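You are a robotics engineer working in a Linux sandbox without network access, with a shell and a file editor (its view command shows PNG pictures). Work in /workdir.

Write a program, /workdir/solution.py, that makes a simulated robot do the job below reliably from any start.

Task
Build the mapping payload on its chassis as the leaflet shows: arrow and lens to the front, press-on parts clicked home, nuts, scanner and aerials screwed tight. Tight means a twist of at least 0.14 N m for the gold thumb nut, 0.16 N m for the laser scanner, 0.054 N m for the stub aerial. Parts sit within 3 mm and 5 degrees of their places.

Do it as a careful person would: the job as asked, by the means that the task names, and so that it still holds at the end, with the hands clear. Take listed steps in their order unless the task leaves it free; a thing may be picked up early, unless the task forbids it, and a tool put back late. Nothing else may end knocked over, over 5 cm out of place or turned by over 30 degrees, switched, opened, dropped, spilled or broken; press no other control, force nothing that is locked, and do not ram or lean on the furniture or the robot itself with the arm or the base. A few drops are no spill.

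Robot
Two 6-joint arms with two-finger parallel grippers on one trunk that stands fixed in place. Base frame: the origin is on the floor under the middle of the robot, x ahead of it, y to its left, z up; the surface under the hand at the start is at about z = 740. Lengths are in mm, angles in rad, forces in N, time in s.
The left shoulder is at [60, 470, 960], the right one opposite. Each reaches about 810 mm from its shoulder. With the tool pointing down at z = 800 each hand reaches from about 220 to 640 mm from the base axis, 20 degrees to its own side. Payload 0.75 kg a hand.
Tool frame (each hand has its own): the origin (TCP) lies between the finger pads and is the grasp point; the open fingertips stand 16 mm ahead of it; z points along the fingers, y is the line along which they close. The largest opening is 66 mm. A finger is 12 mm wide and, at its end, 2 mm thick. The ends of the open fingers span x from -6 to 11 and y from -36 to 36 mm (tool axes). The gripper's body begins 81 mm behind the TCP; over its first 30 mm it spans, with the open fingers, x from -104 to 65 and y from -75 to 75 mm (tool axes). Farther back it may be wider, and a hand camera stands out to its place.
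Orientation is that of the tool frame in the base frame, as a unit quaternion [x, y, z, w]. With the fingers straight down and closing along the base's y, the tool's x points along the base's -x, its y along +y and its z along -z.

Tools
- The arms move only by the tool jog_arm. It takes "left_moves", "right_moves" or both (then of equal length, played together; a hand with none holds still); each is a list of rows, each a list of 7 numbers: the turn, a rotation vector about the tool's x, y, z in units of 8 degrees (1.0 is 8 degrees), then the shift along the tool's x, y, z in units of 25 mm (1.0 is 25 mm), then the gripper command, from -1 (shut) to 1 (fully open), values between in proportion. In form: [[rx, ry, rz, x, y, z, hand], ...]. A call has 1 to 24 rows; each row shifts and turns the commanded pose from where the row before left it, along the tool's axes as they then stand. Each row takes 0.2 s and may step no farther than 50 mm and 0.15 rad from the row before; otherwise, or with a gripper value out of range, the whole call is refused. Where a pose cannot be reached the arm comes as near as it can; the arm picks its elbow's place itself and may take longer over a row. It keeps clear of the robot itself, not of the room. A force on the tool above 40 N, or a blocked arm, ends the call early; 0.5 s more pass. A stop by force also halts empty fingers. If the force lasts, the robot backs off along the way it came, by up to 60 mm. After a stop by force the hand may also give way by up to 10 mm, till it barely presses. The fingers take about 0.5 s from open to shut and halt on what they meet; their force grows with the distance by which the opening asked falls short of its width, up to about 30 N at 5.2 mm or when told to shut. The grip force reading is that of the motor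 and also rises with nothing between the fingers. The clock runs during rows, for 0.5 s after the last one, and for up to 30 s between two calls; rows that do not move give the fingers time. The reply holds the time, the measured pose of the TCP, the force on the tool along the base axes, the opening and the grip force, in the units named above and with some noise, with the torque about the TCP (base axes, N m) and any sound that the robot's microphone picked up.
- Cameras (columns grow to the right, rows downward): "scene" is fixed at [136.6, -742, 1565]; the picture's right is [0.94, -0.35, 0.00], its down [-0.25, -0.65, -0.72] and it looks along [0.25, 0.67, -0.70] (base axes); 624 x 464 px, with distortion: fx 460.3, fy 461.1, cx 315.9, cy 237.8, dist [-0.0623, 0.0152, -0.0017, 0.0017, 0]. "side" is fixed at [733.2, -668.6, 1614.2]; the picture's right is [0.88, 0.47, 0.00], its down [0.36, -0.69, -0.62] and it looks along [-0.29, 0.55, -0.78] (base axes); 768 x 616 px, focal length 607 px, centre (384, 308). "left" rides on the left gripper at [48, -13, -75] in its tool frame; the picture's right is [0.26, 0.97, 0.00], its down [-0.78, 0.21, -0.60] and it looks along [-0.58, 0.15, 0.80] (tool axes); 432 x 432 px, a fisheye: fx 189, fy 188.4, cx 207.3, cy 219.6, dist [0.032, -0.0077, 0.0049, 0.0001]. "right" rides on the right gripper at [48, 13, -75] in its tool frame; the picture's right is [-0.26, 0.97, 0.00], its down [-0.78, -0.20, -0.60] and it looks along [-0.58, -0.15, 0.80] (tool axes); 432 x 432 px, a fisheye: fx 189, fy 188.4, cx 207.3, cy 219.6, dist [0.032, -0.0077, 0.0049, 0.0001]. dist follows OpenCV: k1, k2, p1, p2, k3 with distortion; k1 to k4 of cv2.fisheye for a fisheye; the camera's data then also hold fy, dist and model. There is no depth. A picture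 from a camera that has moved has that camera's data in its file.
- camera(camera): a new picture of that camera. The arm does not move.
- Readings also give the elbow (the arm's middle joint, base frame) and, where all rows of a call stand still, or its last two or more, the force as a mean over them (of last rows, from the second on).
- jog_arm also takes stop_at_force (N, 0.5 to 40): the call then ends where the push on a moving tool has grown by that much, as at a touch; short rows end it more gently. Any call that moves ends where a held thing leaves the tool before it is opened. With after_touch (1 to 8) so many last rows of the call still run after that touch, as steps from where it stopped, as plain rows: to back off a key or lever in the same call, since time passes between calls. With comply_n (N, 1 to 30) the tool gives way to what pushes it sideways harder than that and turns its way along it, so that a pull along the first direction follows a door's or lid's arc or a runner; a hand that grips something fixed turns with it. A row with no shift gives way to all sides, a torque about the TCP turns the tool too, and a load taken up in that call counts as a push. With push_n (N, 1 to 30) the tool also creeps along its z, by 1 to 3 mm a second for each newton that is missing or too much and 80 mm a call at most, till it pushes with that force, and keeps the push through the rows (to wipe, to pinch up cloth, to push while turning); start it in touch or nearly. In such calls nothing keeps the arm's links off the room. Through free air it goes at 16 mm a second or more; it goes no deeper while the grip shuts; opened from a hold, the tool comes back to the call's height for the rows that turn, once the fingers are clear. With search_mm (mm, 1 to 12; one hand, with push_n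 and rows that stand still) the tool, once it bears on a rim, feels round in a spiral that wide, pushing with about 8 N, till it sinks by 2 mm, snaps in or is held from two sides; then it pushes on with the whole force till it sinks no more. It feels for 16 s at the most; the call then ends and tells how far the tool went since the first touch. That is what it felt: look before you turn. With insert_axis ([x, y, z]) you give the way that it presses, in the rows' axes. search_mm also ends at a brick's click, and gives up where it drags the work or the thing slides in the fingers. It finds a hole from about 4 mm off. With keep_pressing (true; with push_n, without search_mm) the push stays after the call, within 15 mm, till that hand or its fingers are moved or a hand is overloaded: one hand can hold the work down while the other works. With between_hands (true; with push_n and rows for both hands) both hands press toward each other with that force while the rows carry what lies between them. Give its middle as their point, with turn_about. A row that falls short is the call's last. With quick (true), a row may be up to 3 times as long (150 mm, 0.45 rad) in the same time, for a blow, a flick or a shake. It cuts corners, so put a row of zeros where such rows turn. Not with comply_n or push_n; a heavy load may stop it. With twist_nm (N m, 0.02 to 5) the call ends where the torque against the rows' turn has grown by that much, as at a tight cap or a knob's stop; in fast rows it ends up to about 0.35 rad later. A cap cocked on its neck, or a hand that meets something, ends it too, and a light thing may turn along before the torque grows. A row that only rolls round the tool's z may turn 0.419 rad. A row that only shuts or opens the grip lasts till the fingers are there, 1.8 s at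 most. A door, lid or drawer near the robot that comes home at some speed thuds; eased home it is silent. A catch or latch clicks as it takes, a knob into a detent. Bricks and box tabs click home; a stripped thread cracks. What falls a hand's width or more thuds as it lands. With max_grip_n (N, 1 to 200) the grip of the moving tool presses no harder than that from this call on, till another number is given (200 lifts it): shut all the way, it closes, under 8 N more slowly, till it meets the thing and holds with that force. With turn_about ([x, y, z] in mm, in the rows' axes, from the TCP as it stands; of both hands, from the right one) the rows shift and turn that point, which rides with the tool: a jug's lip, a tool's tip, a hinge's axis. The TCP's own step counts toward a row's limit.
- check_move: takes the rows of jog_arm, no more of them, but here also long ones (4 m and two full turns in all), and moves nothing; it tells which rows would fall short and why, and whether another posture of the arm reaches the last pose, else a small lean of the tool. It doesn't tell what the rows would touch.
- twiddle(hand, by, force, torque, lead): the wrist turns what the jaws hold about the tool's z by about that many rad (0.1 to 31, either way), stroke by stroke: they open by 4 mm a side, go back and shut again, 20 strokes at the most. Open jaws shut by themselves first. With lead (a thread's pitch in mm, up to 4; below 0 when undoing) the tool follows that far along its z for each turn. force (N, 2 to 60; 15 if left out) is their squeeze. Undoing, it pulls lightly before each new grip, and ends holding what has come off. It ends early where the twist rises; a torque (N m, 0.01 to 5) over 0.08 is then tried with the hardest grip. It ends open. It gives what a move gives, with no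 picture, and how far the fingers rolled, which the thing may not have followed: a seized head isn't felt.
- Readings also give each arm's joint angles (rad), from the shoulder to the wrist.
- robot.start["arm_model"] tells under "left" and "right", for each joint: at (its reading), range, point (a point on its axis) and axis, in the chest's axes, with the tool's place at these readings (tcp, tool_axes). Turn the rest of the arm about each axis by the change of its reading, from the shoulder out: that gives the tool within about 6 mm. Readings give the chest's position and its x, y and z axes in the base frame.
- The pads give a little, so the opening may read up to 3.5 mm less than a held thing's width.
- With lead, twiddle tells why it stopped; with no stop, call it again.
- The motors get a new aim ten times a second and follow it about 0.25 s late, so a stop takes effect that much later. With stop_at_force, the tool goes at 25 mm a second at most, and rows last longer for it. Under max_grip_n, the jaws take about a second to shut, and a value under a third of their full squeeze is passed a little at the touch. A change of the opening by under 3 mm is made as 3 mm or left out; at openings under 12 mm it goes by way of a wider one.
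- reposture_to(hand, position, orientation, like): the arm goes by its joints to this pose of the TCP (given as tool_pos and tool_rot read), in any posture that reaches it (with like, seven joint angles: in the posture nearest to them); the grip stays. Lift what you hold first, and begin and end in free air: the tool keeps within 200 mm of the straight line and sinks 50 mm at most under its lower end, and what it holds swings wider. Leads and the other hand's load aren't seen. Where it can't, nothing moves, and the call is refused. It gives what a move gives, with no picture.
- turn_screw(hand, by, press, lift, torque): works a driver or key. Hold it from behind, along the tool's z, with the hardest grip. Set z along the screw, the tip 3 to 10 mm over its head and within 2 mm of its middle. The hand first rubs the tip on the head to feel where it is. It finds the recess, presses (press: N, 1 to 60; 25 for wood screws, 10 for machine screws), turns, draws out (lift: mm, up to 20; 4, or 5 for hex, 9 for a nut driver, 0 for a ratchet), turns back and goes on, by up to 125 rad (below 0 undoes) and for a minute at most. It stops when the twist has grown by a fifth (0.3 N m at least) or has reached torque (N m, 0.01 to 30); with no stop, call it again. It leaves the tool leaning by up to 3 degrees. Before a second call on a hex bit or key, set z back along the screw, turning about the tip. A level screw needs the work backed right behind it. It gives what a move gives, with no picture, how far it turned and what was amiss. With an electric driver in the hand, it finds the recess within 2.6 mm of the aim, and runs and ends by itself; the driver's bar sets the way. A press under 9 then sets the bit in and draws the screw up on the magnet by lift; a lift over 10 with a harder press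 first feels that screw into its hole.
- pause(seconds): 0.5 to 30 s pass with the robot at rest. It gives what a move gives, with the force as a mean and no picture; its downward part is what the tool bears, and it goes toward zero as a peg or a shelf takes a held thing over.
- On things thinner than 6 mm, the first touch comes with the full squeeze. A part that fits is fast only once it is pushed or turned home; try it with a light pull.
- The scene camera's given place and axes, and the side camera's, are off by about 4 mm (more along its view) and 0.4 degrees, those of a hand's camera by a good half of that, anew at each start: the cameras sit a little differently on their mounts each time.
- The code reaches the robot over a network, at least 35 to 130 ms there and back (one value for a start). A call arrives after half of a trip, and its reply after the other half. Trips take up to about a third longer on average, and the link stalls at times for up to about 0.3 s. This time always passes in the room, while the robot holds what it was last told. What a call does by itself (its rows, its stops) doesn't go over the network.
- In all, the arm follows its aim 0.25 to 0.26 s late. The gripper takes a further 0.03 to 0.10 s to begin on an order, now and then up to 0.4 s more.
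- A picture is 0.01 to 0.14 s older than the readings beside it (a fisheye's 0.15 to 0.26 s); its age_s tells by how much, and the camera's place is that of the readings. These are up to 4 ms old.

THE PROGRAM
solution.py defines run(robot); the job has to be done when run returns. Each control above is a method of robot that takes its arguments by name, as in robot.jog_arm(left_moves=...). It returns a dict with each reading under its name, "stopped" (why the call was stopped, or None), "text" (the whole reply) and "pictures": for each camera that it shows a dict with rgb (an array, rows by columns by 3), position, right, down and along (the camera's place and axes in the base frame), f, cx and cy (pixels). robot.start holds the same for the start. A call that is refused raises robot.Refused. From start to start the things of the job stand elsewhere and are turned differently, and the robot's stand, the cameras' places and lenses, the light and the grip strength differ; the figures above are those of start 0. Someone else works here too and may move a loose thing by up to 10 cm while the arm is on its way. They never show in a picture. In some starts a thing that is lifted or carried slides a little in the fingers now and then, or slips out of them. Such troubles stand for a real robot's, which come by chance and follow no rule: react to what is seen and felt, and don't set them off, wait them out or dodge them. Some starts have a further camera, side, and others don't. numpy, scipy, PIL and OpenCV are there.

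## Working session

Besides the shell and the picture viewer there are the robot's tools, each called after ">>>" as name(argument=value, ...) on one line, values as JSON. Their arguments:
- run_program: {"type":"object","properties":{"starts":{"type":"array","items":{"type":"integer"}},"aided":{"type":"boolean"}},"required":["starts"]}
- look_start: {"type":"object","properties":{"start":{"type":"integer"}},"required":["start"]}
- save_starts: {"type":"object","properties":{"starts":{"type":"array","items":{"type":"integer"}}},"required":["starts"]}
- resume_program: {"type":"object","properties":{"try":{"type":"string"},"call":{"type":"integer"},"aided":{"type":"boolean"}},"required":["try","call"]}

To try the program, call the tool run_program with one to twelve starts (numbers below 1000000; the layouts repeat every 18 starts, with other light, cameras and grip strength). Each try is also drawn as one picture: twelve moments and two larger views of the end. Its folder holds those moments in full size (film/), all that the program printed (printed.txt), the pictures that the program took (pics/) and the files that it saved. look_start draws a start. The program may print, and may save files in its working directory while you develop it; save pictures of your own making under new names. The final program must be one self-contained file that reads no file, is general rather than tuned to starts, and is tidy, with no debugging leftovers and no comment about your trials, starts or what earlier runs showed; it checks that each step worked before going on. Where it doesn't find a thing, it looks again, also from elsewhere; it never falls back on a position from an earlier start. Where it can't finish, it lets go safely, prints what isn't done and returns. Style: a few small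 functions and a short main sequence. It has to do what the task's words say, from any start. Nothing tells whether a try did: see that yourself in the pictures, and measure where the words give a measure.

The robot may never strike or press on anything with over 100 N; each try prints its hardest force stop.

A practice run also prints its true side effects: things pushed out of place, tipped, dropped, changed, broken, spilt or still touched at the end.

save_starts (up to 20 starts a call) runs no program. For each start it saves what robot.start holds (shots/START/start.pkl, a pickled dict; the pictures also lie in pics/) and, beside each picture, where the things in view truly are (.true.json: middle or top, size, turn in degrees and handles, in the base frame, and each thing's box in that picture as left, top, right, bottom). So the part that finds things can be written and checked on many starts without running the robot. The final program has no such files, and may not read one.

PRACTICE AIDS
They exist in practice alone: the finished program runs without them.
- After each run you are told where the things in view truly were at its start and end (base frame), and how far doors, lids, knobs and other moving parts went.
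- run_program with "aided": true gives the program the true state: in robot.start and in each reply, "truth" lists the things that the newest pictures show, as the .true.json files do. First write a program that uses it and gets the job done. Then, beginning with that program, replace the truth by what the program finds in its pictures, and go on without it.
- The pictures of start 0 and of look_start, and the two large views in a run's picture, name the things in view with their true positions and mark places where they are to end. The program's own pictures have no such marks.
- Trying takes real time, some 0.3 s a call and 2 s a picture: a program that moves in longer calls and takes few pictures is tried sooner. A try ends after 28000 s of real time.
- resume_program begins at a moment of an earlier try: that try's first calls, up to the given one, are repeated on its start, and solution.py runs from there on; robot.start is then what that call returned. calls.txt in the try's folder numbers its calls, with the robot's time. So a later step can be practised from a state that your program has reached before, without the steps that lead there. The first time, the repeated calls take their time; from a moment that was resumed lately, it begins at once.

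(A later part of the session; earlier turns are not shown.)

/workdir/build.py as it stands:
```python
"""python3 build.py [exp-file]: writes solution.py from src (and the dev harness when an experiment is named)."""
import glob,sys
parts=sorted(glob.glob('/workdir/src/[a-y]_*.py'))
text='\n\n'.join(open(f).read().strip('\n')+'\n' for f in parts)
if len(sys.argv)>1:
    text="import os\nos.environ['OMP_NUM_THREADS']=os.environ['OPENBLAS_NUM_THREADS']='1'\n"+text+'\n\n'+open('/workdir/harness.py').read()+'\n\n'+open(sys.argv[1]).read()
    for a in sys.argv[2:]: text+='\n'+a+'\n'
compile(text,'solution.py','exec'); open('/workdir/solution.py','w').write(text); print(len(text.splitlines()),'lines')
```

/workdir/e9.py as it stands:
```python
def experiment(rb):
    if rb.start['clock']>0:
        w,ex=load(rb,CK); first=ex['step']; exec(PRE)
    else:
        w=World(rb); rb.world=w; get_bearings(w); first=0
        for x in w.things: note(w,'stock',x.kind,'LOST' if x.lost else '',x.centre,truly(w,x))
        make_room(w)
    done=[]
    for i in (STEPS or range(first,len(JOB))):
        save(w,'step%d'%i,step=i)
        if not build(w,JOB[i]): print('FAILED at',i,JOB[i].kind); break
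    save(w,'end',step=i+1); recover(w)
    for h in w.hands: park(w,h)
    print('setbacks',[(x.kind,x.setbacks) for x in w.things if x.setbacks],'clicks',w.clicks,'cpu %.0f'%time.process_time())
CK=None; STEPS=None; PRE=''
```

```bash
cd /workdir && cat src/i_handle.py
```

```text
# ----------------------------------------------------------------------------
# Taking parts up, setting them down and pressing them home
# ----------------------------------------------------------------------------

LOOSE_FITS = ("deck", "heat sink", "motion sensor", "bridge")
CLICKING = ("damper", "board", "fan", "camera", "drive", "marker")


def grasp(world, thing, hold, slack=14):
    """Shuts the fingers on a part."""
    hand, drawn_in = hold.hand, 2.0 * (thing.kind == "damper")
    grip = hold.grip._replace(pose=hold.grip.pose @ shift(z=-drawn_in))
    park(world, other(world, hand))
    thing.place = thing.place @ min(variants(thing.kind), key=lambda v: norm(difference(thing.pose @ v, hold.part)[3:]))
    hand.opening = min(grip.width + slack, 66)
    clear = carry(thing.pose, thing.shape.points)[:, 2].max() - carry(thing.pose @ grip.pose, TIP)[2]
    travel(world, hand, shift(z=clear + 22) @ thing.pose @ grip.pose)
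    if look(world, hand, thing)[0] < 0.3:
        raise Setback(f"the {thing.kind} is not where it was")
    glide(hand, shift(z=12) @ thing.pose @ grip.pose)
    look(world, hand, thing)
    glide(hand, thing.pose @ grip.pose)
    if not settle(hand, thing.pose @ grip.pose, 1.3, 1.0):
        raise Setback(f"the fingers do not get round the {thing.kind}")
    look(world, hand, thing)
    note(world, "at", thing.kind, hand.side, "miss", carry(hand.pose, TIP) - carry(thing.pose @ grip.pose, TIP))
    hand.grip(0)
    if not 0.55 * grip.width - 2 < hand.gap < grip.width + 8:
        raise Setback(f"the fingers missed the {thing.kind}")
    centred = inverse(hand.pose) @ thing.pose
    centred[1:3, 3] -= carry(centred @ grip.pose, TIP)[1], drawn_in
    world.reset(thing, hand.pose @ centred, spread(0.3, 0.3, 1, 1), hand)
    world.loosen(thing, max(drawn_in, 0.8), 4)
    hand.load = thing


def way_out(world, thing):
    """The shortest level shift that gets a part out from under the plate of the chassis."""
    points = carry(inverse(world.chassis.pose) @ thing.pose, thing.shape.skin)
    points = points[points[:, 2] < PLATE_Z - 3, :2]
    shifts = (far * np.array(way) for far in range(0, 90, 5) for way in ((1, 0), (-1, 0), (0, 1), (0, -1)))
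    return next((step for step in shifts if not (np.abs(points + step) < (74, 128)).all(1).any()), np.zeros(2))


def draw_out(world, hand, thing):
    """Slides a held part out from under the plate; as it may swivel in the fingers, step by step."""
    pose = shift(z=3) @ hand.pose
    for _ in range(10):
        aside = way_out(world, thing)
        if not aside.any():
            return
        pose = shift(*13 * unit(aside)) @ pose
        glide(hand, pose, free=False)
        look(world, hand, thing)
        note(world, "drawn", aside, truly(world, thing))
    raise Setback(f"the {thing.kind} is caught under the chassis")


def take(world, thing, hold):
    """Grips a part and lifts it."""
    hand = hold.hand
    grasp(world, thing, hold)
    draw_out(world, hand, thing)
    glide(hand, shift(z=30) @ hand.pose)
    quality = look(world, hand, thing)[0]
    note(world, "held", quality, difference(inverse(hold.grip.pose), thing.place) * DEG, "gap", hand.gap, "of", hold.grip.width)
    if quality < 0.18 or norm(carry(thing.place @ hold.grip.pose, TIP) - TIP) > 5.5:
        raise Setback(f"the {thing.kind} lies askew in the fingers")


def bent(hand, point, force):
    """How far the joints give when the tool pushes straight down on a point."""
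    return jacobian(hand.side, hand.true_joints, point)[2] * -force / 1000 / STIFFNESS


def bear(hand, point, force, rest=3):
    """Pushes straight down on a point, from where the joints were last led."""
    aim = hand.aimed(hand.goal, hand.way) + bent(hand, point, force)
    hand.send([(hand.aim + aim) / 2] * (rest > 0) + [aim] * max(rest, 1))


def relax(hand):
    """Takes the push off, and leaves the tool where it is."""
    hand.goal, hand.way = hand.joints.copy(), np.zeros(6)
    hand.send(np.linspace(hand.aim, hand.aimed(hand.goal, hand.way), 3)[1:])


def let_go(world, hand, slack=8):
    """Opens the fingers and lifts them off what they held."""
    relax(hand)
    if hand.load:
        world.reset(hand.load, hand.load.pose, spread(1.5, 1.5, 2, 3))
    hand.load = None
    hand.grip(hand.gap + 2 + slack)
    glide(hand, shift(z=30) @ hand.pose)


def set_down(world, thing, hold):
    """Puts the held part on the table."""
    hand = hold.hand
    travel(world, hand, shift(z=20) @ hold.part @ inverse(thing.place))
    look(world, hand, thing)
    glide(hand, shift(z=6) @ hold.part @ inverse(thing.place))
    glide(hand, shift(z=-1) @ hold.part @ inverse(thing.place), free=False)
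    bear(hand, thing.centre, 1.5)
    note(world, "set down", difference(hold.part, thing.pose) * DEG)
    where = thing.pose[:2, 3] - hold.part[:2, 3]
    let_go(world, hand, 12)
    world.reset(thing, shift(*where) @ hold.part, spread(2.5, 0.2, 0.3, 8))
    quality = look(world, hand, thing)[0]
    note(world, "lies", quality, truly(world, thing))
    if quality < 0.4:
        raise Setback(f"the {thing.kind} did not stay as it was put")


def put_aside(world, hand):
    """Puts the held part on an open spot of the table, by whatever grip it is held."""
    thing, arm = hand.load, world.hands.index(hand)
    grip = [Grip(inverse(thing.place), hand.gap, 0)]
    stations = sorted((Station(world, thing, pose, 12, grip) for pose in rests(world, thing)), key=lambda station: station.cost[arm, 0])
    station = min((station.check() for station in stations[:12]), key=lambda station: station.cost[arm, 0], default=None)
    if station and np.isfinite(station.cost[arm, 0]):
        return set_down(world, thing, station.hold(arm, 0))
    spot = min(free_spots(world, thing)[0], key=lambda spot: abs(norm(spot - SHOULDER[hand.side][:2]) - 380))
    pose = shift(*spot, TABLE_Z) @ turn("z", heading(spot - SHOULDER[hand.side][:2])) @ DOWN @ thing.place
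    bottom = min(carry(pose, thing.shape.points)[:, 2].min(), TABLE_Z - TIP[2] - 1)
    return set_down(world, thing, Hold(hand, None, shift(z=TABLE_Z - bottom) @ pose))


def bring(world, thing, goal):
    """Takes a part up by a grip that suits its seat, putting it down to grip it anew if need be."""
    for _ in range(5):
        leg = plan(world, thing, goal)
        if not np.isfinite(leg.cost) and thing.pose[2, 2] < 0.9:
            leg = righting(world, thing)
        if not np.isfinite(leg.cost):
            break
        note(world, "PLAN", thing.kind, leg.cost, leg.take.hand.side, leg.last, (leg.take.part @ leg.take.grip.pose)[:3, 2], (leg.put.part @ leg.put.grip.pose)[:3, 2], leg.put.part[:3, 3], leg.put.part[2, 2])
        take(world, thing, leg.take)
        if leg.last:
            return leg.put
        set_down(world, thing, leg.put)
    raise Setback(f"there is no way to grip the {thing.kind}")


class Fitting:
    """A held part on its way into its seat on a base. Offsets count outward from the arm, across, and up."""

    def __init__(self, world, thing, base, seat, rim):
        self.world, self.thing, self.base, self.seat, self.hand = world, thing, base, seat, thing.holder
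        self.rim, self.top = rim, rim - 0.8
        self.axes = turn("z", heading((base.pose @ seat)[:3, 3] - SHOULDER[self.hand.side]))[:3, :3]

    def tool(self, *offset):
        return shift(*self.axes @ offset) @ self.base.pose @ self.seat @ inverse(self.thing.place)

    @property
    def offset(self):
        return (self.thing.pose - self.base.pose @ self.seat)[:3, 3] @ self.axes

    @property
    def snapped(self):
        return self.world.clicks > 0

    def look(self):
        """Looks at the part and at what it goes on; tells how well the part is seen."""
        qualities = look(self.world, self.hand, *dict.fromkeys([self.world.chassis, self.base, self.thing]))
        note(self.world, "look", *qualities, self.offset, truly(self.world, self.thing))
        return qualities[-1]

    def lean_on(self, force, *offset, rest=1):
        """Leads the part to an offset while it bears down."""
        goal = self.hand.joints_for(self.tool(*offset))
        self.hand.way = np.where(np.abs(goal - self.hand.goal) > 3e-4, np.sign(goal - self.hand.goal), self.hand.way)
        self.hand.way[1], self.hand.goal = 1, goal
        bear(self.hand, self.thing.pose[:3, 3], force, rest)

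    def land(self, *spot):
        """Sets the part on the rim, anew if it comes down wide of the spot; returns the offset it was aimed at."""
        aim = np.array(spot)
        for left in (2, 1, 0):
            glide(self.hand, self.tool(aim[0] - 0.5, aim[1], self.rim + 3))
            aim[1] -= np.clip(self.offset[1] - spot[1], -1, 1) / 2
            glide(self.hand, self.tool(*aim, self.rim - 2), rest=0, free=False)
            self.lean_on(3, *aim, min(self.offset[2], self.rim - 1))
            miss = self.offset[:2] - spot
            note(self.world, "land", miss, self.offset[2] - self.rim)
            if not left or self.snapped or (miss[0] > -1.5 and (abs(miss[1]) < 1.5 or self.offset[2] < self.rim - 1.5)):
                return aim
            aim -= 0.6 * miss.clip(-3, 3)

    def sweep(self, lane, reach):
        """Sets the part on the rim short of the opening and slides it outward; tells whether it went in."""
        rim, (first, lane) = self.rim, self.land(-reach - 0.5, lane)
        track = [self.offset]
        for ahead in first + np.arange(1, 2 * reach + 4.5):
            self.top = max(self.top, self.offset[2])
            blocked = self.offset[0] < ahead - 4.5 and self.offset[2] < rim - 0.5
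            if self.snapped or blocked or self.offset[2] < min(self.top - 2.2, rim) or self.offset[0] > reach:
                break
            self.lean_on(3, ahead, lane, self.offset[2], rest=0)
            track.append(self.offset)
        note(self.world, "sweep", lane, " ".join("(%.1f %.1f %.1f)" % tuple(t) for t in track), self.snapped, blocked)
        return self.snapped or blocked or self.offset[2] < min(self.top - 2.2, rim)

    def sink(self):
        """Follows the part down as far as it goes under a light push; tells whether it is seen to be in."""
        hand = self.hand
        while self.offset[2] > 2.5 and norm(self.offset[:2]) < 6 and not self.snapped:
            height = self.offset[2]
            glide(hand, self.tool(*self.offset[:2], max(height - 8, 1)), rest=0, free=False)
            bear(hand, self.thing.pose[:3, 3], 3)
            note(self.world, "sink", self.offset, hand.force)
            if self.offset[2] > height - 1:
                break
        hand.goal = hand.joints.copy()
        self.look()
        return self.snapped or (norm(self.offset[:2]) < 4.5 and self.offset[2] < min(self.rim + 0.5, 10))

    def jiggle(self):
        """Moves a loose-fitting part about under a light push till all its pins are in; tells whether they are."""
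        for spot in [self.offset[:2], (0, 0), (1.5, 0), (0, 1.5), (-1.5, 0), (0, -1.5), (3, 0), (0, 3), (-3, 0), (0, -3), (0, 0)]:
            self.lean_on(5, *spot, max(self.offset[2] - 1.5, 0))
            note(self.world, "jiggle", self.offset, self.hand.force)
            if self.offset[2] < 1.5:
                break
        return self.offset[2] < 2.2

    def enter(self):
        """Comes near in stages, looking at the part and its base, and feels for the opening lane by lane."""
        travel(self.world, self.hand, self.tool(-6, 0, self.rim + 25))
        self.look()
        lanes = np.array([(0, 3), (1.8, 3), (-1.8, 3), (0.6, 4.5), (-0.6, 4.5), (3.4, 4), (-3.4, 4)])
        for lane, reach in lanes * (0.7 if self.thing.kind == "marker" else 1):
            glide(self.hand, self.tool(-reach - 3, lane, self.rim + 9))
            self.look()
            if self.sweep(lane, reach) and self.sink() and (self.thing.kind not in LOOSE_FITS or self.jiggle()):
                return
            glide(self.hand, self.tool(*self.offset[:2], self.rim + 12), rest=0, free=False)
            if self.thing.kind in THREADS and self.offset[2] < self.rim - 1 and self.sink():
                return
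        raise Setback(f"the {self.thing.kind} does not go in")


def force_home(world, hand, point, most, clicks, give=9.0):
    """Pushes down on a point harder and harder, till the count of clicks is reached or the tool slides off."""
    start = hand.pose
    for force in range(6, most + 1, 3):
        if world.clicks >= clicks or hand.stopped or norm(hand.force) > 33 or norm((hand.pose - start)[:3, 3]) > give:
            break
        bear(hand, point, force)
        note(world, "push", force, difference(start, hand.pose)[:3], hand.force, world.clicks, (hand.stopped or "")[:60])


def pokes(thing, spot):
    """Tool poses that set the lowest corner of the shut fingertips on a spot of a part."""
    out = [Grip(shift(*spot) @ turn("z", azimuth) @ turn("y", lean) @ DOWN @ shift(*-TIP + [np.clip(lean / 3, -4.6, 4.6), 0, 0]), 0, 0)
           for azimuth in ALL_ROUND for lean in range(-60, 61, 5)]
    return clear_of(out, thing.shape.skin[thing.shape.skin[:, 2] > spot[2] + 1], 0, 2.5)


def push_on(world, thing, most, clicks):
    """Presses on the middle of a part with the shut fingertips, if they can get at it."""
    spot = (500 - thing.shape.cast(np.array([0.1, 0.1, 500]), -UP[None])[0][0]) * UP
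    station = Station(world, thing, thing.pose, 0, pokes(thing, spot)).check()
    if not np.isfinite(station.cost.min()):
        return
    hand, grip = station.hold(*lowest(station.cost))[:2]
    park(world, other(world, hand))
    travel(world, hand, shift(z=85) @ thing.pose @ grip.pose)
    hand.grip(0)
    glide(hand, shift(z=20) @ thing.pose @ grip.pose)
    look(world, hand, thing)
    glide(hand, shift(z=3) @ thing.pose @ grip.pose)
    settle(hand, shift(z=3) @ thing.pose @ grip.pose, 1.2, 2.0)
    glide(hand, shift(z=-1) @ thing.pose @ grip.pose, rest=0, free=False)
    force_home(world, hand, carry(thing.pose, spot), most, clicks)
    relax(hand)
    glide(hand, shift(z=25) @ hand.pose)
```

```bash
cd /workdir && cat src/g_plan.py
```

```text
# ----------------------------------------------------------------------------
# Planning: which arm takes a part, by which grip, and by way of which spots
# ----------------------------------------------------------------------------

Grip = collections.namedtuple("Grip", "pose width cost")
Hold = collections.namedtuple("Hold", "hand grip part stroke", defaults=[0])
Leg = collections.namedtuple("Leg", "cost take put last")
DOWN = turn("y", 180)
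REGRIP = 3.0


def grips(spot, width, azimuths, floor=None, inset=4.5, most=55, cost=0.0):
    """Grips on a spot of a part, closing along y turned by each azimuth, leaning by up to most degrees.

    The fingertips go inset beyond the spot or, given a floor, down to that height on the part."""
    out = []
    for azimuth, lean in itertools.product(azimuths, range(-most, most + 1, 5)):
        sine, cosine = abs(np.sin(np.radians(lean))), np.cos(np.radians(lean))
        depth = inset if floor is None else (spot[2] - floor - 5 * sine) / cosine
        out.append(Grip(shift(*spot) @ turn("z", azimuth) @ turn("y", lean) @ DOWN @ shift(*(depth * UP - TIP)), width, cost))
    return out


ALONG_X, ALONG_Y, ALL_ROUND = (90, 270), (0, 180), range(0, 360, 10)
GRIPS = {
    "damper": [g._replace(cost=3.0 * (g.pose[2, 0] > -0.3)) for g in grips((0, 0, 8), 16, [0], inset=5.5, most=135)],
    "deck": [g for y in (0, 15, -15, 30, -30) for g in grips((0, y, 2.5), 58, ALONG_X, floor=0.5, cost=abs(y) / 30)],
    "board": [g for y in (0, 18, -18, 25, -25) for g in grips((0, y, 4), 45, ALONG_X, floor=1.0, cost=abs(y) / 30)],
    "heat sink": grips((0, 0, 10), 42, ALONG_X + ALONG_Y, floor=4),
    "fan": grips((0, 0, 6), 40, [0], floor=1.5),
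    "motion sensor": grips((0, 0, 13), 22, ALONG_X, floor=7) + grips((0, 0, 13), 20, ALONG_Y, floor=7),
    "camera": grips((0, 0, 20), 22, ALONG_Y, floor=13) + grips((-8.2, 0, 18), 40.4, ALONG_X, most=135, cost=0.3),
    "bridge": [g for y in (0, 15, -15, 30, -30) for g in grips((0, y, 44), 48, ALONG_X, inset=4, cost=abs(y) / 30)],
    "nut": grips((0, 0, 9), 20, [0], floor=4.5),
    "scanner": grips((0, 0, 45), 56, [0], inset=5),
    "marker": grips((0, 0, 12), 18, [0]),
    "drive": [g for x, z in ((-1.5, 28), (-1.5, 35), (1.5, 32)) for g in grips((x, 0, z), 34, ALONG_Y, inset=4, most=135, cost=0.3 * (x > 0))]
    + grips((0, 0, 35), 12, ALONG_X),
    "aerial": [g for z, width in ((32, 13.5), (48, 10), (58, 9.4), (68, 8.8)) for g in grips((0, 0, z), width, [0], most=60, cost=(z - 32) / 14)]
    + grips((0, 0, 28), 13.5, [0], inset=2.8, most=60, cost=3),
}


def rough_grips(thing):
    """Grips from any side that are good enough to bring a part to a better spot."""
    if thing.kind == "deck":
        return [g for y in DECK_STUDS for azimuth in ALL_ROUND
                for g in grips((0, y, 28), 4.6, [azimuth], inset=12, most=55 if thing.pose[2, 2] > 0.7 else 100,
                               cost=3 * np.sin(np.radians(azimuth)) ** 2)]
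    if thing.kind == "bridge" and thing.pose[2, 2] > 0.25:
        return grips((0, 0, 50), 9.4, ALL_ROUND, floor=46.5)
    out, azimuths = [], np.array(ALL_ROUND) + heading(thing.pose[:3, np.abs(thing.pose[2, :3]).argmin()])
    outlines = np.array([carry(turn("z", -azimuth) @ thing.pose, thing.shape.points) for azimuth in azimuths])
    widths = np.ptp(outlines[..., 1], axis=1)
    askew = widths - np.min([np.roll(widths, k) for k in range(-4, 5)], axis=0)
    for azimuth, low, high, excess in zip(azimuths, outlines.min(1), outlines.max(1), askew):
        floors = {low[2] + 1.5: 0, high[2] - 7: 0.4, high[2] - 5: 1.5}
        for floor, offset in itertools.product(floors, (0, 0.2, -0.2)) if high[1] - low[1] < 57 else ():
            spot = np.r_[(low + high)[:2] / 2, floor + 3] + [offset * (high[0] - low[0]), 0, 0]
            out += grips(carry(turn("z", azimuth), spot), high[1] - low[1], [azimuth], floor, cost=3 * abs(offset) + floors[floor] + excess / 4)
    return [grip._replace(pose=inverse(thing.pose) @ grip.pose) for grip in out]


def variants(kind):
    period = SYMMETRY.get(kind, 360) or 15
    return np.array([turn("z", angle) for angle in range(0, 360, period)])


class Field:
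    """A shape's distances on a grid, to look many points up at once."""

    def __init__(self, shape, step):
        self.low, self.step = (shape.low - 12).astype(np.float32), step
        xs, ys, zs = (np.arange(a, b + 12, step) for a, b in zip(self.low, shape.high))
        plane = np.stack(np.meshgrid(0, ys, zs, indexing="ij"), -1).reshape(-1, 3)
        self.values = np.array([shape.distance(plane + [x, 0, 0]).reshape(len(ys), -1) for x in xs], np.float32)

    def __call__(self, points):
        cells = ((points - self.low) / self.step + 0.5).astype(np.int16).clip(0, np.array(self.values.shape, np.int16) - 1)
        return self.values[cells[..., 0], cells[..., 1], cells[..., 2]]


@functools.lru_cache(None)
def hand_fields():
    solids = hand_shape("right", 0).solids
    return Field(Shape(solids[0:4:2]), 1.0), Field(Shape(solids[4:]), 3.0)


def room(side, tools, gaps, points):
    """How near the hand comes to any of the points, for each tool pose and opening."""
    finger, body = hand_fields()
    found = np.full(len(tools), 12.0)
    for first in range(0, len(tools) * (len(points) > 0), 64):
        some = slice(first, first + 64)
        local = (points - tools[some, None, :3, 3]).astype(np.float32) @ tools[some, :3, :3].astype(np.float32)
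        local[..., 1] *= 1 if side == "right" else -1
        found[some] = body(local).min(1) - 3
        local[..., 1] = np.abs(local[..., 1]) - gaps[some, None] / 2
        found[some] = np.minimum(found[some], finger(local).min(1))
    return found


def corners(side, tools, gaps):
    """The corners of a hand for each tool pose and opening, and which of them are on the fingers."""
    shut, ajar = hand_shape(side, 0).points, hand_shape(side, 1).points
    return (shut + gaps[:, None, None] * (ajar - shut)) @ tools[:, :3, :3].swapaxes(1, 2) + tools[:, None, :3, 3], shut[:, 2] > -60


def above_table(side, tools, gaps):
    """How far the fingertips stay above the table, and the rest of the hand off the table and the robot's body."""
    points, fingers = corners(side, tools, gaps)
    x, _, z = np.moveaxis(points, -1, 0)
    off_body = np.maximum(x - 195, z - 850 - 300 * (np.abs(tools[:, 1, 3:]) > 330))
    return z[:, fingers].min(1) - TABLE_Z, np.minimum(np.where(fingers, np.inf, z - TABLE_Z), off_body + 3).min(1)


def headroom(side, tools, gaps, relief):
    """How far the corners of a hand stay above the broad faces of a relief."""
    points, fingers = corners(side, tools, gaps)
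    return (points[..., 2] - relief(points) - 3 * ~fingers).min(1)


def relief_of(world, near, but):
    """Looks up the tops of what stands about a spot, less 2 mm all round."""
    scene = [(thing.shape, thing.pose) for thing in world.known if thing is not but and not thing.holder]
    tops = from_above(scene, near + lattice(200, 161))[0].reshape(161, 161)
    tops = np.pad(cv2.erode(np.where(tops > TABLE_Z, tops, 0), np.ones((3, 3))), 1)
    return lambda points: tops[tuple(np.moveaxis(((points - near)[..., :2] / 2.5 + 81.5).astype(int).clip(0, 162), -1, 0))]


def obstacles(world, near, but, reach=230):
    """Points on all that stands about a spot, the nearest closest together."""
    points = np.vstack([carry(t.pose, t.shape.skin) for t in world.known if t is not but and not t.holder])
    away = norm((points - near)[:, :2])
    points, away = points[away < reach], away[away < reach]
    cells = np.c_[away < 55, (points / np.where(away < 55, 2.0, 6.0)[:, None]).round()]
    return points[np.unique(cells, axis=0, return_index=True)[1]]


def strain(hand, tools, caution):
    """The cost of tool poses to the arm: infinite out of reach, high when stretched or leaning far."""
    joints = solve(hand.side, tools) - hand.errors[OFFSETS]
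    lean = np.arccos(np.clip(-tools[..., 2, 2], -1, 1))
    return np.where(leeway(joints) > 0, 0.6 * lean ** 2 + 1.2 * np.exp(-leeway(joints) / caution), np.inf)


def clear_of(some, points, slack, least):
    """Those of some grips that keep clear of points on the part itself."""
    poses, widths, _ = (np.array(column) for column in zip(*some))
    return list(itertools.compress(some, np.minimum(*(room(side, poses, widths + slack, points) for side in SHOULDER)) > least))


@functools.lru_cache(None)
def firm_grips(kind):
    return clear_of(GRIPS[kind], SHAPES[kind].skin, 6, 1)


class Station:
    """A pose of a part, with the cost of holding it there for each arm and grip; after setbacks, other grips get a chance."""

    caution = 0.15

    def __init__(self, world, thing, pose, slack=14, rough=None):
        self.world, self.thing, self.pose, self.checked = world, thing, pose, False
        self.grips = rough or firm_grips(thing.kind)
        self.parts = pose[None] if rough else pose @ variants(thing.kind)
        poses, widths, costs = (np.array(column) for column in zip(*self.grips))
        self.tools = (self.parts[:, None] @ poses).reshape(-1, 4, 4)
        self.gaps = np.tile(np.minimum(widths + slack, 66), len(self.parts))
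        self.each = np.full((2, len(self.tools)), np.inf)
        for each, hand in zip(self.each, world.hands):
            free = np.flatnonzero((self.tools[:, 2, 2] < -0.4) & (norm(self.tools[:, :3, 3] - HAND * self.tools[:, :3, 2] - SHOULDER[hand.side]) < 606))
            if len(free):
                tips, body = above_table(hand.side, self.tools[free], self.gaps[free])
                near = np.where((tips > 0.2) & (body > 3), np.exp(-(body.clip(3) - 3) / 5), np.inf)
                each[free] = strain(hand, self.tools[free], self.caution) + near + costs[free % len(costs)] / 2
        self.each += 0.5 * thing.setbacks * world.whims.random(self.each.shape)

    @property
    def cost(self):
        return self.each.reshape(2, len(self.parts), -1).min(1)

    def check(self):
        """Adds what it costs to come near other things."""
        middle = carry(self.pose, self.thing.shape.centre)
        points, relief = obstacles(self.world, middle, self.thing), relief_of(self.world, middle, self.thing)
        for costs, hand in zip(self.each, self.world.hands):
            free = np.isfinite(costs)
            poses = hand.side, self.tools[free], self.gaps[free]
            left = np.minimum(room(*poses, points), headroom(*poses, relief))
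            costs[free] += np.where(left > -1.2, 3 * np.exp(-left / 2.5) + 8 * (left < 0.4), np.inf)
        self.checked = True
        return self

    def hold(self, arm, grip):
        variant = self.each[arm].reshape(len(self.parts), -1)[:, grip].argmin()
        return Hold(self.world.hands[arm], self.grips[grip], self.parts[variant])


class Turning(Station):
    """The seat of a threaded part: a grip is the better there, the longer the clockwise stroke that it allows."""

    caution = 0.3

    def check(self):
        each = super().check().each.reshape(2, len(self.parts), -1)
        joints = np.array([solve(side, self.tools) for side in SHOULDER]).reshape(*each.shape, 6)
        steps = np.abs(joints - np.roll(joints, 1, axis=1))
        each += np.where(steps.max(-1) < 0.75, steps @ [8, 8, 4, 3, 3, 0], np.inf)
        strokes = np.arange(2, 17)
        worst = np.maximum.accumulate([np.roll(each, k, axis=1) for k in range(17)])[strokes]
        totals = worst + 16 / strokes[:, None, None, None]
        self.each, self.strokes = totals.min(0).reshape(2, -1), 15 * strokes[totals.argmin(0)]
        return self

    def hold(self, arm, grip):
        variant = self.each[arm].reshape(len(self.parts), -1)[:, grip].argmin()
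        return super().hold(arm, grip)._replace(stroke=self.strokes[arm, variant, grip])


def on_table(world, points, margin):
    low, high = world.table
    return ((points[..., :2] > np.add(low, margin)) & (points[..., :2] < np.subtract(high, margin))).all(-1)


def free_spots(world, thing):
    """A few open spots of the table: good for the left arm, for the right one, and for both."""
    spots = np.array(list(itertools.product(range(240, 601, 20), range(-440, 441, 20))), float)
    spots = spots[on_table(world, spots, 25 + thing.shape.radius / 2)]
    points = obstacles(world, np.zeros(3), thing, np.inf)
    tree = cKDTree(points[:, :2])
    size = np.sort(thing.shape.high - thing.shape.low)[1] / 2
    opening = np.minimum(tree.query(spots)[0] - size, 110)
    misses = [np.abs(norm(spots - shoulder[:2]) - 450) for shoulder in SHOULDER.values()]
    chosen = []
    for miss in (np.maximum(*misses), *misses):
        score = np.where(opening > 18, opening - 0.7 * miss, -np.inf)
        for _ in range(3):
            for spot in chosen:
                score[norm(spots - spot) < 55] = -np.inf
            if np.isfinite(score.max()):
                chosen.append(spots[score.argmax()])
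    return chosen, points


def rests(world, thing, tilted=None):
    """Poses on open spots of the table, where the part can be put down: upright or as it lies, or else tilted as given."""
    spots, points = free_spots(world, thing)
    ways = [turn("z", yaw) for yaw in range(0, SYMMETRY.get(thing.kind, 360) or 1, 30)] if tilted is None else []
    if tilted is not None or thing.pose[2, 2] < 0.7:
        pose = thing.pose if tilted is None else tilted
        lying = shift(*-carry(pose, thing.shape.centre)[:2], -carry(pose, thing.shape.points)[:, 2].min()) @ pose
        ways += [turn("z", yaw) @ lying for yaw in range(0, 360, 30)]
    poses = [shift(*spot, TABLE_Z) @ way for spot, way in itertools.product(spots, ways)]
    low, high = thing.shape.low - 14, thing.shape.high + 14
    return [pose for pose in poses for local in [carry(inverse(pose), points)]
            if not ((local > low) & (local < high)).all(1).any() and on_table(world, carry(pose, thing.shape.points), 12).all()]


def lowest(costs):
    return np.unravel_index(costs.argmin(), costs.shape)


def onward(stations, goal):
    """For each station: the cost from there to the goal, with a further regrip at most, and the stations that this leans on."""
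    costs = np.array([station.cost for station in stations])
    direct = (costs + goal.cost).min((1, 2))
    second = costs + direct[:, None, None] + REGRIP
    by_second = (costs + second.min(0)).reshape(len(costs), -1)
    helpers = second.argmin(0).ravel()[by_second.argmin(1)]
    leaning = [[station, stations[k]] if far < near else [station] for station, k, far, near in zip(stations, helpers, by_second.min(1), direct)]
    return np.minimum(direct, by_second.min(1)), leaning


def first_leg(start, puts, stations, goal, limit):
    """The cheapest way to take the part and put it on one of the stations, if it costs less than limit in all."""
    while True:
        costs, leaning = onward(stations, goal)
        totals = start.cost + np.array([put.cost for put in puts]) + costs[:, None, None] + REGRIP
        index, arm, grip = lowest(totals)
        unchecked = [station for station in [puts[index], *leaning[index]] if not station.checked]
        if totals.min() >= limit:
            return None
        if not unchecked:
            return Leg(totals.min(), start.hold(arm, grip), puts[index].hold(arm, grip), False)
        unchecked[0].check()


def plan(world, thing, goal, direct=True):
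    """The first leg of the cheapest way of a part to its seat; unless it may be direct, that leg ends on the table."""
    start = Station(world, thing, thing.pose).check()
    best = lowest(start.cost + goal.cost)
    leg = Leg((start.cost + goal.cost)[best] if direct else np.inf, start.hold(*best), goal.hold(*best), True)
    stations = [Station(world, thing, pose) for pose in rests(world, thing)] if leg.cost > REGRIP + goal.cost.min() + 0.5 else []
    if stations:
        leg = first_leg(start, stations, stations, goal, leg.cost) or leg
    rough = rough_grips(thing) if stations and start.cost.min() > 2.5 else []
    if rough:
        costs = Station(world, thing, thing.pose, 9, rough).check().cost.min(0)
        rough = [rough[k] for k in np.argsort(costs)[:12]]
        alike = [s for s in stations if s.pose[2, :3] @ thing.pose[2, :3] > 0.85]
        puts = [Station(world, thing, s.pose, 12, rough) for s in stations]
        for put, station in zip(puts, stations):
            put.each += 1.5 if station in alike else np.inf
        leg = first_leg(Station(world, thing, thing.pose, 9, rough).check(), puts, stations, goal, leg.cost) or leg
    return leg


def righting(world, thing):
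    """A leg that turns a fallen part as far towards upright as one grip allows; let go there, it may tip the rest of the way."""
    start, offers = Station(world, thing, thing.pose, 9, rough_grips(thing)).check(), []
    tools = np.array([shift(450) @ turn("y", lean) @ DOWN for lean in np.arange(-60, 61, 2.5)])
    for k in np.flatnonzero(np.isfinite(start.cost.min(0))):
        parts = tools @ inverse(start.grips[k].pose)
        tools[:, 2, 3] += TABLE_Z - (parts[:, 2, :3] @ thing.shape.points.T + parts[:, 2, 3:]).min(1)
        tips, body = above_table("left", tools, np.full(len(tools), min(start.grips[k].width + 12, 66)))
        tilts = np.where((tips > 0.5) & (body > 7), np.arccos(parts[:, 2, 2].clip(-1, 1)), np.inf)
        offers.append((start.cost[:, k] + 6 * tilts.min() + 3 * (tilts.min() > 0.06), k, parts[tilts.argmin()]))
    leg = Leg(np.inf, None, None, False)
    for costs, k, tilted in sorted(offers, key=lambda offer: offer[0].min())[:10]:
        puts = sorted((Station(world, thing, pose, 12, [start.grips[k]]) for pose in rests(world, thing, tilted)),
                      key=lambda put: (costs + put.cost[:, 0]).min())
        for put, arm in itertools.product([put.check() for put in puts[:2]], range(2)):
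            if costs[arm] + put.cost[arm, 0] < leg.cost:
                leg = Leg(costs[arm] + put.cost[arm, 0], start.hold(arm, k), put.hold(arm, 0), False)
    return leg
```

```bash
cd /workdir && cat src/f_find.py; grep -n "note(" src/c_camera.py
```

```text
# ----------------------------------------------------------------------------
# Finding things: a shape is drawn in many poses and compared with the picture
# ----------------------------------------------------------------------------

Find = collections.namedtuple("Find", "score pose")
SURE = 0.38
MIRRORING = ("nut",)  # A flat metal top shows the lamps instead of its colour in some views.
FIXTURES = {"rack": shift(17.3, -274.6), "cradle": shift(97.8, 284.3)}
STOCK = [["leaflet", "bridge", "deck", "scanner"],
         ["board", "heat sink", "fan", "drive", "motion sensor", "camera"] + ["aerial"] * 2 + ["damper"] * 4 + ["nut"] * 2 + ["marker"] * 2]


def density(colours, paints, shade):
    """The odds of colours (points by anything by 3) for lit paints as against any colour, allowing for shade and gleam."""
    tone = paints[:, :3]
    scatter = (shade ** 2 * tone[:, :, None] * tone[:, None] + (70 * paints[:, 3, None, None]) ** 2
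               + (3.5 + 0.025 * norm(tone))[:, None, None] ** 2 * np.eye(3))
    root = np.linalg.cholesky(np.linalg.inv(scatter))
    misses = (colours - tone[:, None]).astype(np.float32) @ root.astype(np.float32)
    gleam = (150 * paints[:, 3:, None] * root.sum(1, keepdims=True)).astype(np.float32)
    plain, gleaming = ((1 + (each ** 2).sum(-1) / 6) ** -4.5 for each in (misses, misses - gleam))
    return np.linalg.det(root)[:, None].astype(np.float32) * (2.4e5 * plain + 0.6e5 * gleaming)


def evidence(own, explained):
    """What a colour tells for a new thing, from its odds for that thing and for what is known."""
    return np.log((0.75 * own + 0.25 + 0.01 * explained) / (1 + 0.1 * explained))


class Sight:
    """A picture, with the odds for each pixel that it shows what is known to be there."""

    def __init__(self, picture, scene, edge=150):
        self.picture = picture
        self.pixels, self.rays = picture.grid(3)
        _, thing, _, _, paint = cast(scene[-2:] + [off_table(edge)], picture.pose[:3, 3], self.rays)
        hidden = (thing >= 0) | (paint[:, 3] >= 1) | ~picture.shows(self.pixels, 6).ravel()
        table = density(picture.even.reshape(1, -1, 3), np.array([[*(0.95 * np.array(TABLE[:3])), 0.08]]), 0.2)
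        self.layers = np.dstack([table.reshape(picture.rgb.shape[:2]), ~self.enlarged(hidden)]).astype(np.float32)
        self.explain(scene[:-2])

    def enlarged(self, mask):
        mask = mask.reshape(self.pixels.shape[:2]).astype(np.uint8)
        return cv2.dilate(cv2.resize(mask, self.picture.rgb.shape[1::-1], interpolation=cv2.INTER_NEAREST), np.ones((5, 5))) > 0

    def explain(self, scene, hiding=False):
        """Allows for the colours of further things, and for what they may be hiding."""
        _, thing, _, _, paint = cast(scene, self.picture.pose[:3, 3], self.rays)
        for each in np.unique(paint[thing >= 0], axis=0):
            mask = self.enlarged((thing >= 0) & (paint == each).all(1))
            odds = density(self.picture.even[mask][None], each[None] * [0.9, 0.9, 0.9, 1], 0.3)[0]
            self.layers[mask, 0] = np.maximum(self.layers[mask, 0], 6 * odds + (3000 if tuple(each) == PRINT else 10))
        if hiding:
            self.layers[self.enlarged(thing >= 0), 1] = 0

    def read(self, points):
        """At each point: the colour, the odds that it is explained, and whether it is open to view."""
        pixels = self.picture.project(points)
        explained, open_to_view = np.moveaxis(self.picture.colours(pixels, self.layers), -1, 0)
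        return self.picture.colours(pixels, self.picture.even), explained, open_to_view

    def worth(self, points):
        """How well points can be seen: the more the nearer and the steeper."""
        sight = self.picture.pose[:3, 3] - points
        return self.read(points)[2] * (300 * sight[..., 2] / (sight ** 2).sum(-1)) ** 2

    def match(self, shape, pose, offsets, cells=22):
        """The best of some shifts of a pose; the score is the evidence for the thing, summed over its face in mm2."""
        eye = self.picture.pose[:3, 3]
        ahead = unit(carry(pose, shape.centre) - eye)
        across = unit(np.cross(ahead, pose[:3, np.argmax(shape.high - shape.low)] + 0.01))
        axes = np.array([across, np.cross(ahead, across)])
        corners = carry(pose, shape.points) - eye
        seen = corners @ axes.T / (corners @ ahead)[:, None]
        step = np.sqrt(np.ptp(seen, axis=0).prod()) / cells
        grid = np.stack(np.meshgrid(*(np.arange(a - 2 * step, b + 2.5 * step, step) for a, b in zip(seen.min(0), seen.max(0)))), -1)
        rays = unit(ahead + grid.reshape(-1, 2) @ axes)
        depth, thing, _, normal, paint = cast([(shape, pose)], eye, rays)
        hit = thing == 0
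        if not hit.any():
            return Find(-np.inf, pose)
        rim = ~hit & (cv2.dilate(hit.reshape(grid.shape[:2]).astype(np.uint8), np.ones((5, 5))).ravel() > 0)
        points = eye + np.vstack([rays[hit] * depth[hit, None], rays[rim] * depth[hit].mean()])
        colours, explained, open_to_view = self.read(points[:, None] + offsets)
        count = hit.sum()
        own = density(colours[:count], np.c_[lit(paint, normal), paint[:, 3]][hit], 0.27)
        votes = np.vstack([evidence(own, explained[:count]), np.log((1 + explained[count:]) / (6 + explained[count:]))])
        scores = (votes * open_to_view).sum(0) * (step * depth[hit].mean()) ** 2
        return Find(scores.max(), shift(*offsets[scores.argmax()]) @ pose)


def lattice(reach, count):
    """Level shifts on a square grid."""
    ticks = np.linspace(-reach, reach, count)
    return np.array(list(itertools.product(ticks, ticks, [0])))


@functools.lru_cache(None)
def attitudes(kind):
    """The ways in which a kind can rest on a level spot, the usual one first."""
    shape = SHAPES[kind]
    hull = ConvexHull(shape.points)
    middle = np.average(shape.centres, 0, [ConvexHull(solid.points).volume for solid in shape.solids])
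    heights = -(hull.equations[:, :3] @ middle + hull.equations[:, 3])
    found = [LYING.get(kind, np.eye(4))]
    for down in [-UP, *np.eye(3), *-np.eye(3)]:
        near = hull.equations[:, :3] @ down > 0.85
        normal = hull.equations[near, :3][np.argmin(heights[near] - 0.3 * hull.equations[near, :3] @ down)] if near.any() else -found[0][2, :3]
        period = SYMMETRY.get(kind, 360)
        if all(abs(normal[2] + other[2, 2]) > 0.3 or (period and abs(normal[2]) < 0.95 and abs(wrapped(heading(normal) - heading(-other[2]), period)) > 20)
               for other in found):
            pose = np.eye(4)
            pose[:3, :3] = Rotation.align_vectors([-UP], [normal])[0].as_matrix()
            found.append(shift(z=-carry(pose, shape.points)[:, 2].min()) @ pose)
    return [shift(*-carry(pose, shape.centre)[:2]) @ pose for pose in found]


def from_above(scene, spots):
    """The top of a scene over some spots: its height and its paint."""
    eye = np.array([400, 0, 1e5])
    depth, thing, _, _, paint = cast(scene, eye, unit(np.c_[spots[:, :2], np.full(len(spots), TABLE_Z)] - eye))
    return np.where(thing >= 0, eye[2] - np.sqrt(np.where(thing >= 0, depth, 1e5) ** 2 - norm(spots[:, :2] - eye[:2]) ** 2), TABLE_Z), paint


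def suspects(sights, ground, kind, attitude, count):
    """The spots of the ground, a grid of points, where the pictures show most of a kind's colours."""
    shape = SHAPES[kind]
    step = shape.radius / 12
    tops, paints = from_above([(shape, shift(400, 0, TABLE_Z) @ attitude)], lattice(shape.radius, 25) + [400, 0, 0])
    own = tops > TABLE_Z
    paints, shares = np.unique(paints[own], axis=0, return_counts=True)
    points = ground + (np.median(tops[own]) - TABLE_Z) * UP
    total, weight = np.full(ground.shape[:2], -0.1), np.full(ground.shape[:2], 0.1)
    for sight in sights:
        colours, explained, _ = sight.read(points)
        odd, worth = explained < 300, sight.worth(points)
        odds = np.zeros(odd.shape)
        odds[odd] = shares @ density(np.tile(colours[odd], (len(paints), 1, 1)), paints, 0.27) / shares.sum()
        total += worth * evidence(odds + 0.7, explained).clip(-1)
        weight += worth
    size = np.sqrt(own.sum()) * step / 4
    scores = cv2.GaussianBlur(total / weight, (0, 0), 0.3 * size)
    peaks = (scores == cv2.dilate(scores, np.ones((int(size) + 3,) * 2))) & (scores > (-0.97 if kind in MIRRORING else -0.5))
    return ground[peaks][np.argsort(-scores[peaks])[:count]]


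def best_sights(sights, point, radius, count=3):
    around = (point + lattice(0.6 * radius, 3))[None]
    return sorted(sights, key=lambda sight: -sight.worth(around).mean() ** 0.5 * sight.read(around)[2].mean() ** 3)[:count]


def posed(sights, kind, spot, way):
    """The few poses near a spot of the ground that suit the colours of the pictures best, for one way to rest."""
    shape = SHAPES[kind]
    count, overall = (6, max) if kind in MIRRORING else (3, np.mean)
    sights = best_sights(sights, spot + 10 * UP, shape.radius, count)
    reach, finds = 5 + 0.3 * shape.radius, []
    period = (SYMMETRY.get(kind, 360) or 1) if abs(way[2, 2]) > 0.95 else 360
    yaws = range(-20, 21, 5) if kind == "leaflet" else range(0, period, 15)
    for find in best([sights[0].match(shape, shift(*spot) @ turn("z", yaw) @ way, lattice(reach, 7), 11) for yaw in yaws], 4):
        score, pose = sights[0].match(shape, find.pose, lattice(reach / 4, 5))
        finds.append(Find(overall([score] + [sight.match(shape, pose, lattice(3, 3)).score for sight in sights[1:]]), pose))
    return best(finds, 4)


def best(finds, count=1):
    return sorted(finds, key=lambda find: -find.score)[:count]


def fitted(world, sights, thing, pose, learn=True):
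    """Fits a thing that was found at a pose to the edges in the best pictures of it; tells how well it fits."""
    propped = thing.kind == "deck" or carry(pose, thing.shape.points)[:, 2].min() > TABLE_Z + 1
    world.reset(thing, pose, spread(5, 4, 5, 7) if propped else spread(4, 0.5, 0.7, 8))
    qualities = []
    for sight in best_sights(sights, thing.centre, thing.shape.radius):
        with world.recalled(sight.picture):
            qualities.append(world.fit(sight.picture, thing, learn=learn))
    thing.lost = not learn
    return (max(qualities) + np.mean(qualities)) / 2


def judged(world, sights, thing, spot, ways):
    """How a thing lies at a spot, if it is there at all and not another of its kind; the score is by its edges and its colours.

    The first way to rest and the usual one are likelier than the others."""
    area, finds = thing.shape.radius ** 2, []
    if any(other.kind == thing.kind and norm((other.centre - spot)[:2]) < 12 for other in world.known):
        return Find(0, None)
    for way in ways:
        rare = max(way[2, :3] @ likely[2, :3] for likely in (ways[0], attitudes(thing.kind)[0])) < 0.8
        finds += [Find(0.1 * score / area - 0.08 * rare, pose) for score, pose in posed(sights, thing.kind, spot, way)[:2 if len(ways) > 1 else 3]]
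    return best([Find(max(score, -0.15) + fitted(world, sights, thing, pose, False), pose) for score, pose in best(finds, 3 + len(ways))])[0]


def candidates(world, sights, ground, thing, ways, count):
    """The likeliest poses of a thing anywhere on the ground, no two of them in one place."""
    shape, chosen = thing.shape, []
    rough = [posed(sights, thing.kind, spot, ways[0])[0] for spot in suspects(sights, ground, thing.kind, ways[0], count + 8)]
    spots = [under(ground, carry(find.pose, shape.centre)) for find in best(rough, count + 3)]
    for find in best([judged(world, sights, thing, spot, ways) for spot in spots], len(spots)):
        if find.score > SURE and all(norm(carry(find.pose, shape.centre) - carry(other.pose, shape.centre)) > 14 for other in chosen):
            chosen.append(find)
    return chosen


def grid_of(low, high):
    return np.stack(np.meshgrid(*(np.arange(a, b, 4.0) for a, b in zip(low, high)), [TABLE_Z], indexing="ij"), -1)[:, :, 0]


def table_edges(sights):
    """The corners of the green table top, as far as it is within reach."""
    spots = grid_of((170, -760), (860, 760))
    green, seen = np.zeros(spots.shape[:2]), np.zeros(spots.shape[:2])
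    for sight in sights:
        worth = sight.worth(spots)
        green += worth * sight.picture.colours(sight.picture.project(spots), sight.picture.table)
        seen += worth
    xs, ys = spots[green.sum(1) > 0.3 * seen.sum(1), 0, 0], spots[0, green.sum(0) > 0.45 * seen.sum(0), 1]
    return (xs.min() + 4, ys.min() + 28), (xs.max(), ys.max() - 28)


def ground_of(world, near=(0, 0), reach=np.inf):
    """A grid over the table and over what stands on it."""
    spots = grid_of(*np.clip([np.subtract(near[:2], reach), np.add(near[:2], reach)], *world.table))
    tops, _ = from_above([(thing.shape, thing.pose) for thing in world.known if not thing.holder], spots.reshape(-1, 3))
    spots[..., 2] = cv2.medianBlur(tops.reshape(spots.shape[:2]).astype(np.float32), 3)
    return spots


def under(ground, point):
    """The spot of the ground under a point."""
    spots = ground.reshape(-1, 3)
    return np.r_[point[:2], spots[norm(spots[:, :2] - point[:2]).argmin(), 2]]


def sights_of(world, pictures):
    sights = []
    for picture in pictures:
        with world.recalled(picture):
            sights.append(Sight(picture, world.scene(picture.hand), world.table[0][0] if world.table else 150))
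    return sights


def usual_ways(kind):
    """How a kind rests at the start; the long deck may lie propped on something."""
    props = [shift(z=6), shift(z=12), shift(z=10) @ turn("y", 19), shift(z=10) @ turn("y", -19)] * (kind == "deck")
    return attitudes(kind)[:1] + props


def take_stock(world, pictures):
    """Finds all the things in pictures of the whole table, the plainest first, and each on what was found before."""
    for kind, place in FIXTURES.items():
        world.attach(world.add(kind), world.chassis, place, spread(1, 0.2, 0.1, 0.3))
    world.table = table_edges(sights_of(world, pictures))
    sights = sights_of(world, pictures)
    for kinds in STOCK:
        ground = ground_of(world)
        for kind, count in collections.Counter(kinds).items():
            things = [world.add(kind) for _ in range(count)]
            for thing, find in zip(things, candidates(world, sights, ground, things[0], usual_ways(kind), count)):
                note(world, "found", kind, find.score, find.pose[:3, 3])
                fitted(world, sights, thing, find.pose)
                for sight in sights:
                    sight.explain([(thing.shape, thing.pose)], hiding=kind == "deck")
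```

```bash
cd /workdir && grep -n "SETBACK\|\*\*\|PLAN" runs/041_start92/notes.txt | cut -c1-200 | head -30; cat rep.py
```

```text
3:532 792s PLAN board 12.71 left False [ 0.4  -0.72 -0.57] [ 0.   -0.84 -0.54] [496.67 366.73 775.94] 0.35
9:546 816s ** None stopped in row 18 (left hand): the held thing left the tool; the commanded pose is now the measured one
10:546 816s SETBACK the board slipped out of the fingers
13:563 846s PLAN board 13.45 left False [-0.53  0.37 -0.77] [-0.   -0.87 -0.5 ] [323.4    7.13 776.12] 0.16
25:592 884s SETBACK the board did not stay as it was put
27:599 897s PLAN board 3.52 right True [ 0.13  0.32 -0.94] [ 0.    0.34 -0.94] [458.14 -49.72 786.49] 1.00
49:645 958s ** snap 
import glob,sys,re,collections
for run in sorted(glob.glob('/workdir/runs/%s_*'%sys.argv[1]),key=lambda s:int(s.split('start')[-1].split('_')[0])):
    L=open(run+'/notes.txt').read().splitlines(); step='-'; ev=[]
    for l in L:
        m=re.search(r'CHECKPOINT (\w+)',l)
        if m: step=m.group(1).replace('step','')
        n=l.split()[0]
        if 'SETBACK' in l: ev.append('%s@%s:%s'%(step,n,l.split('SETBACK ')[1].replace('the ','')[:34]))
        elif '**' in l and not re.search(r'\*\* snap\s*$',l): ev.append('%s@%s:*%s'%(step,n,'40N' if '40 N' in l else 'left' if 'left the tool' in l else l.split('** ')[1][:24].strip()))
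    print(run.split('/')[-1],L[-1].split()[1],open(run+'/printed.txt').read().strip().replace('\n',' ')[-260:]); 
    if ev: print('    ','; '.join(ev[:int(sys.argv[2]) if len(sys.argv)>2 else 9]))
```

```bash
cd /workdir && python3 build.py e9.py && df -h /workdir | tail -1 && du -sh runs
```

```text
2456 lines
/dev/vda        252G   16G   67G  19% /
14G	runs
```

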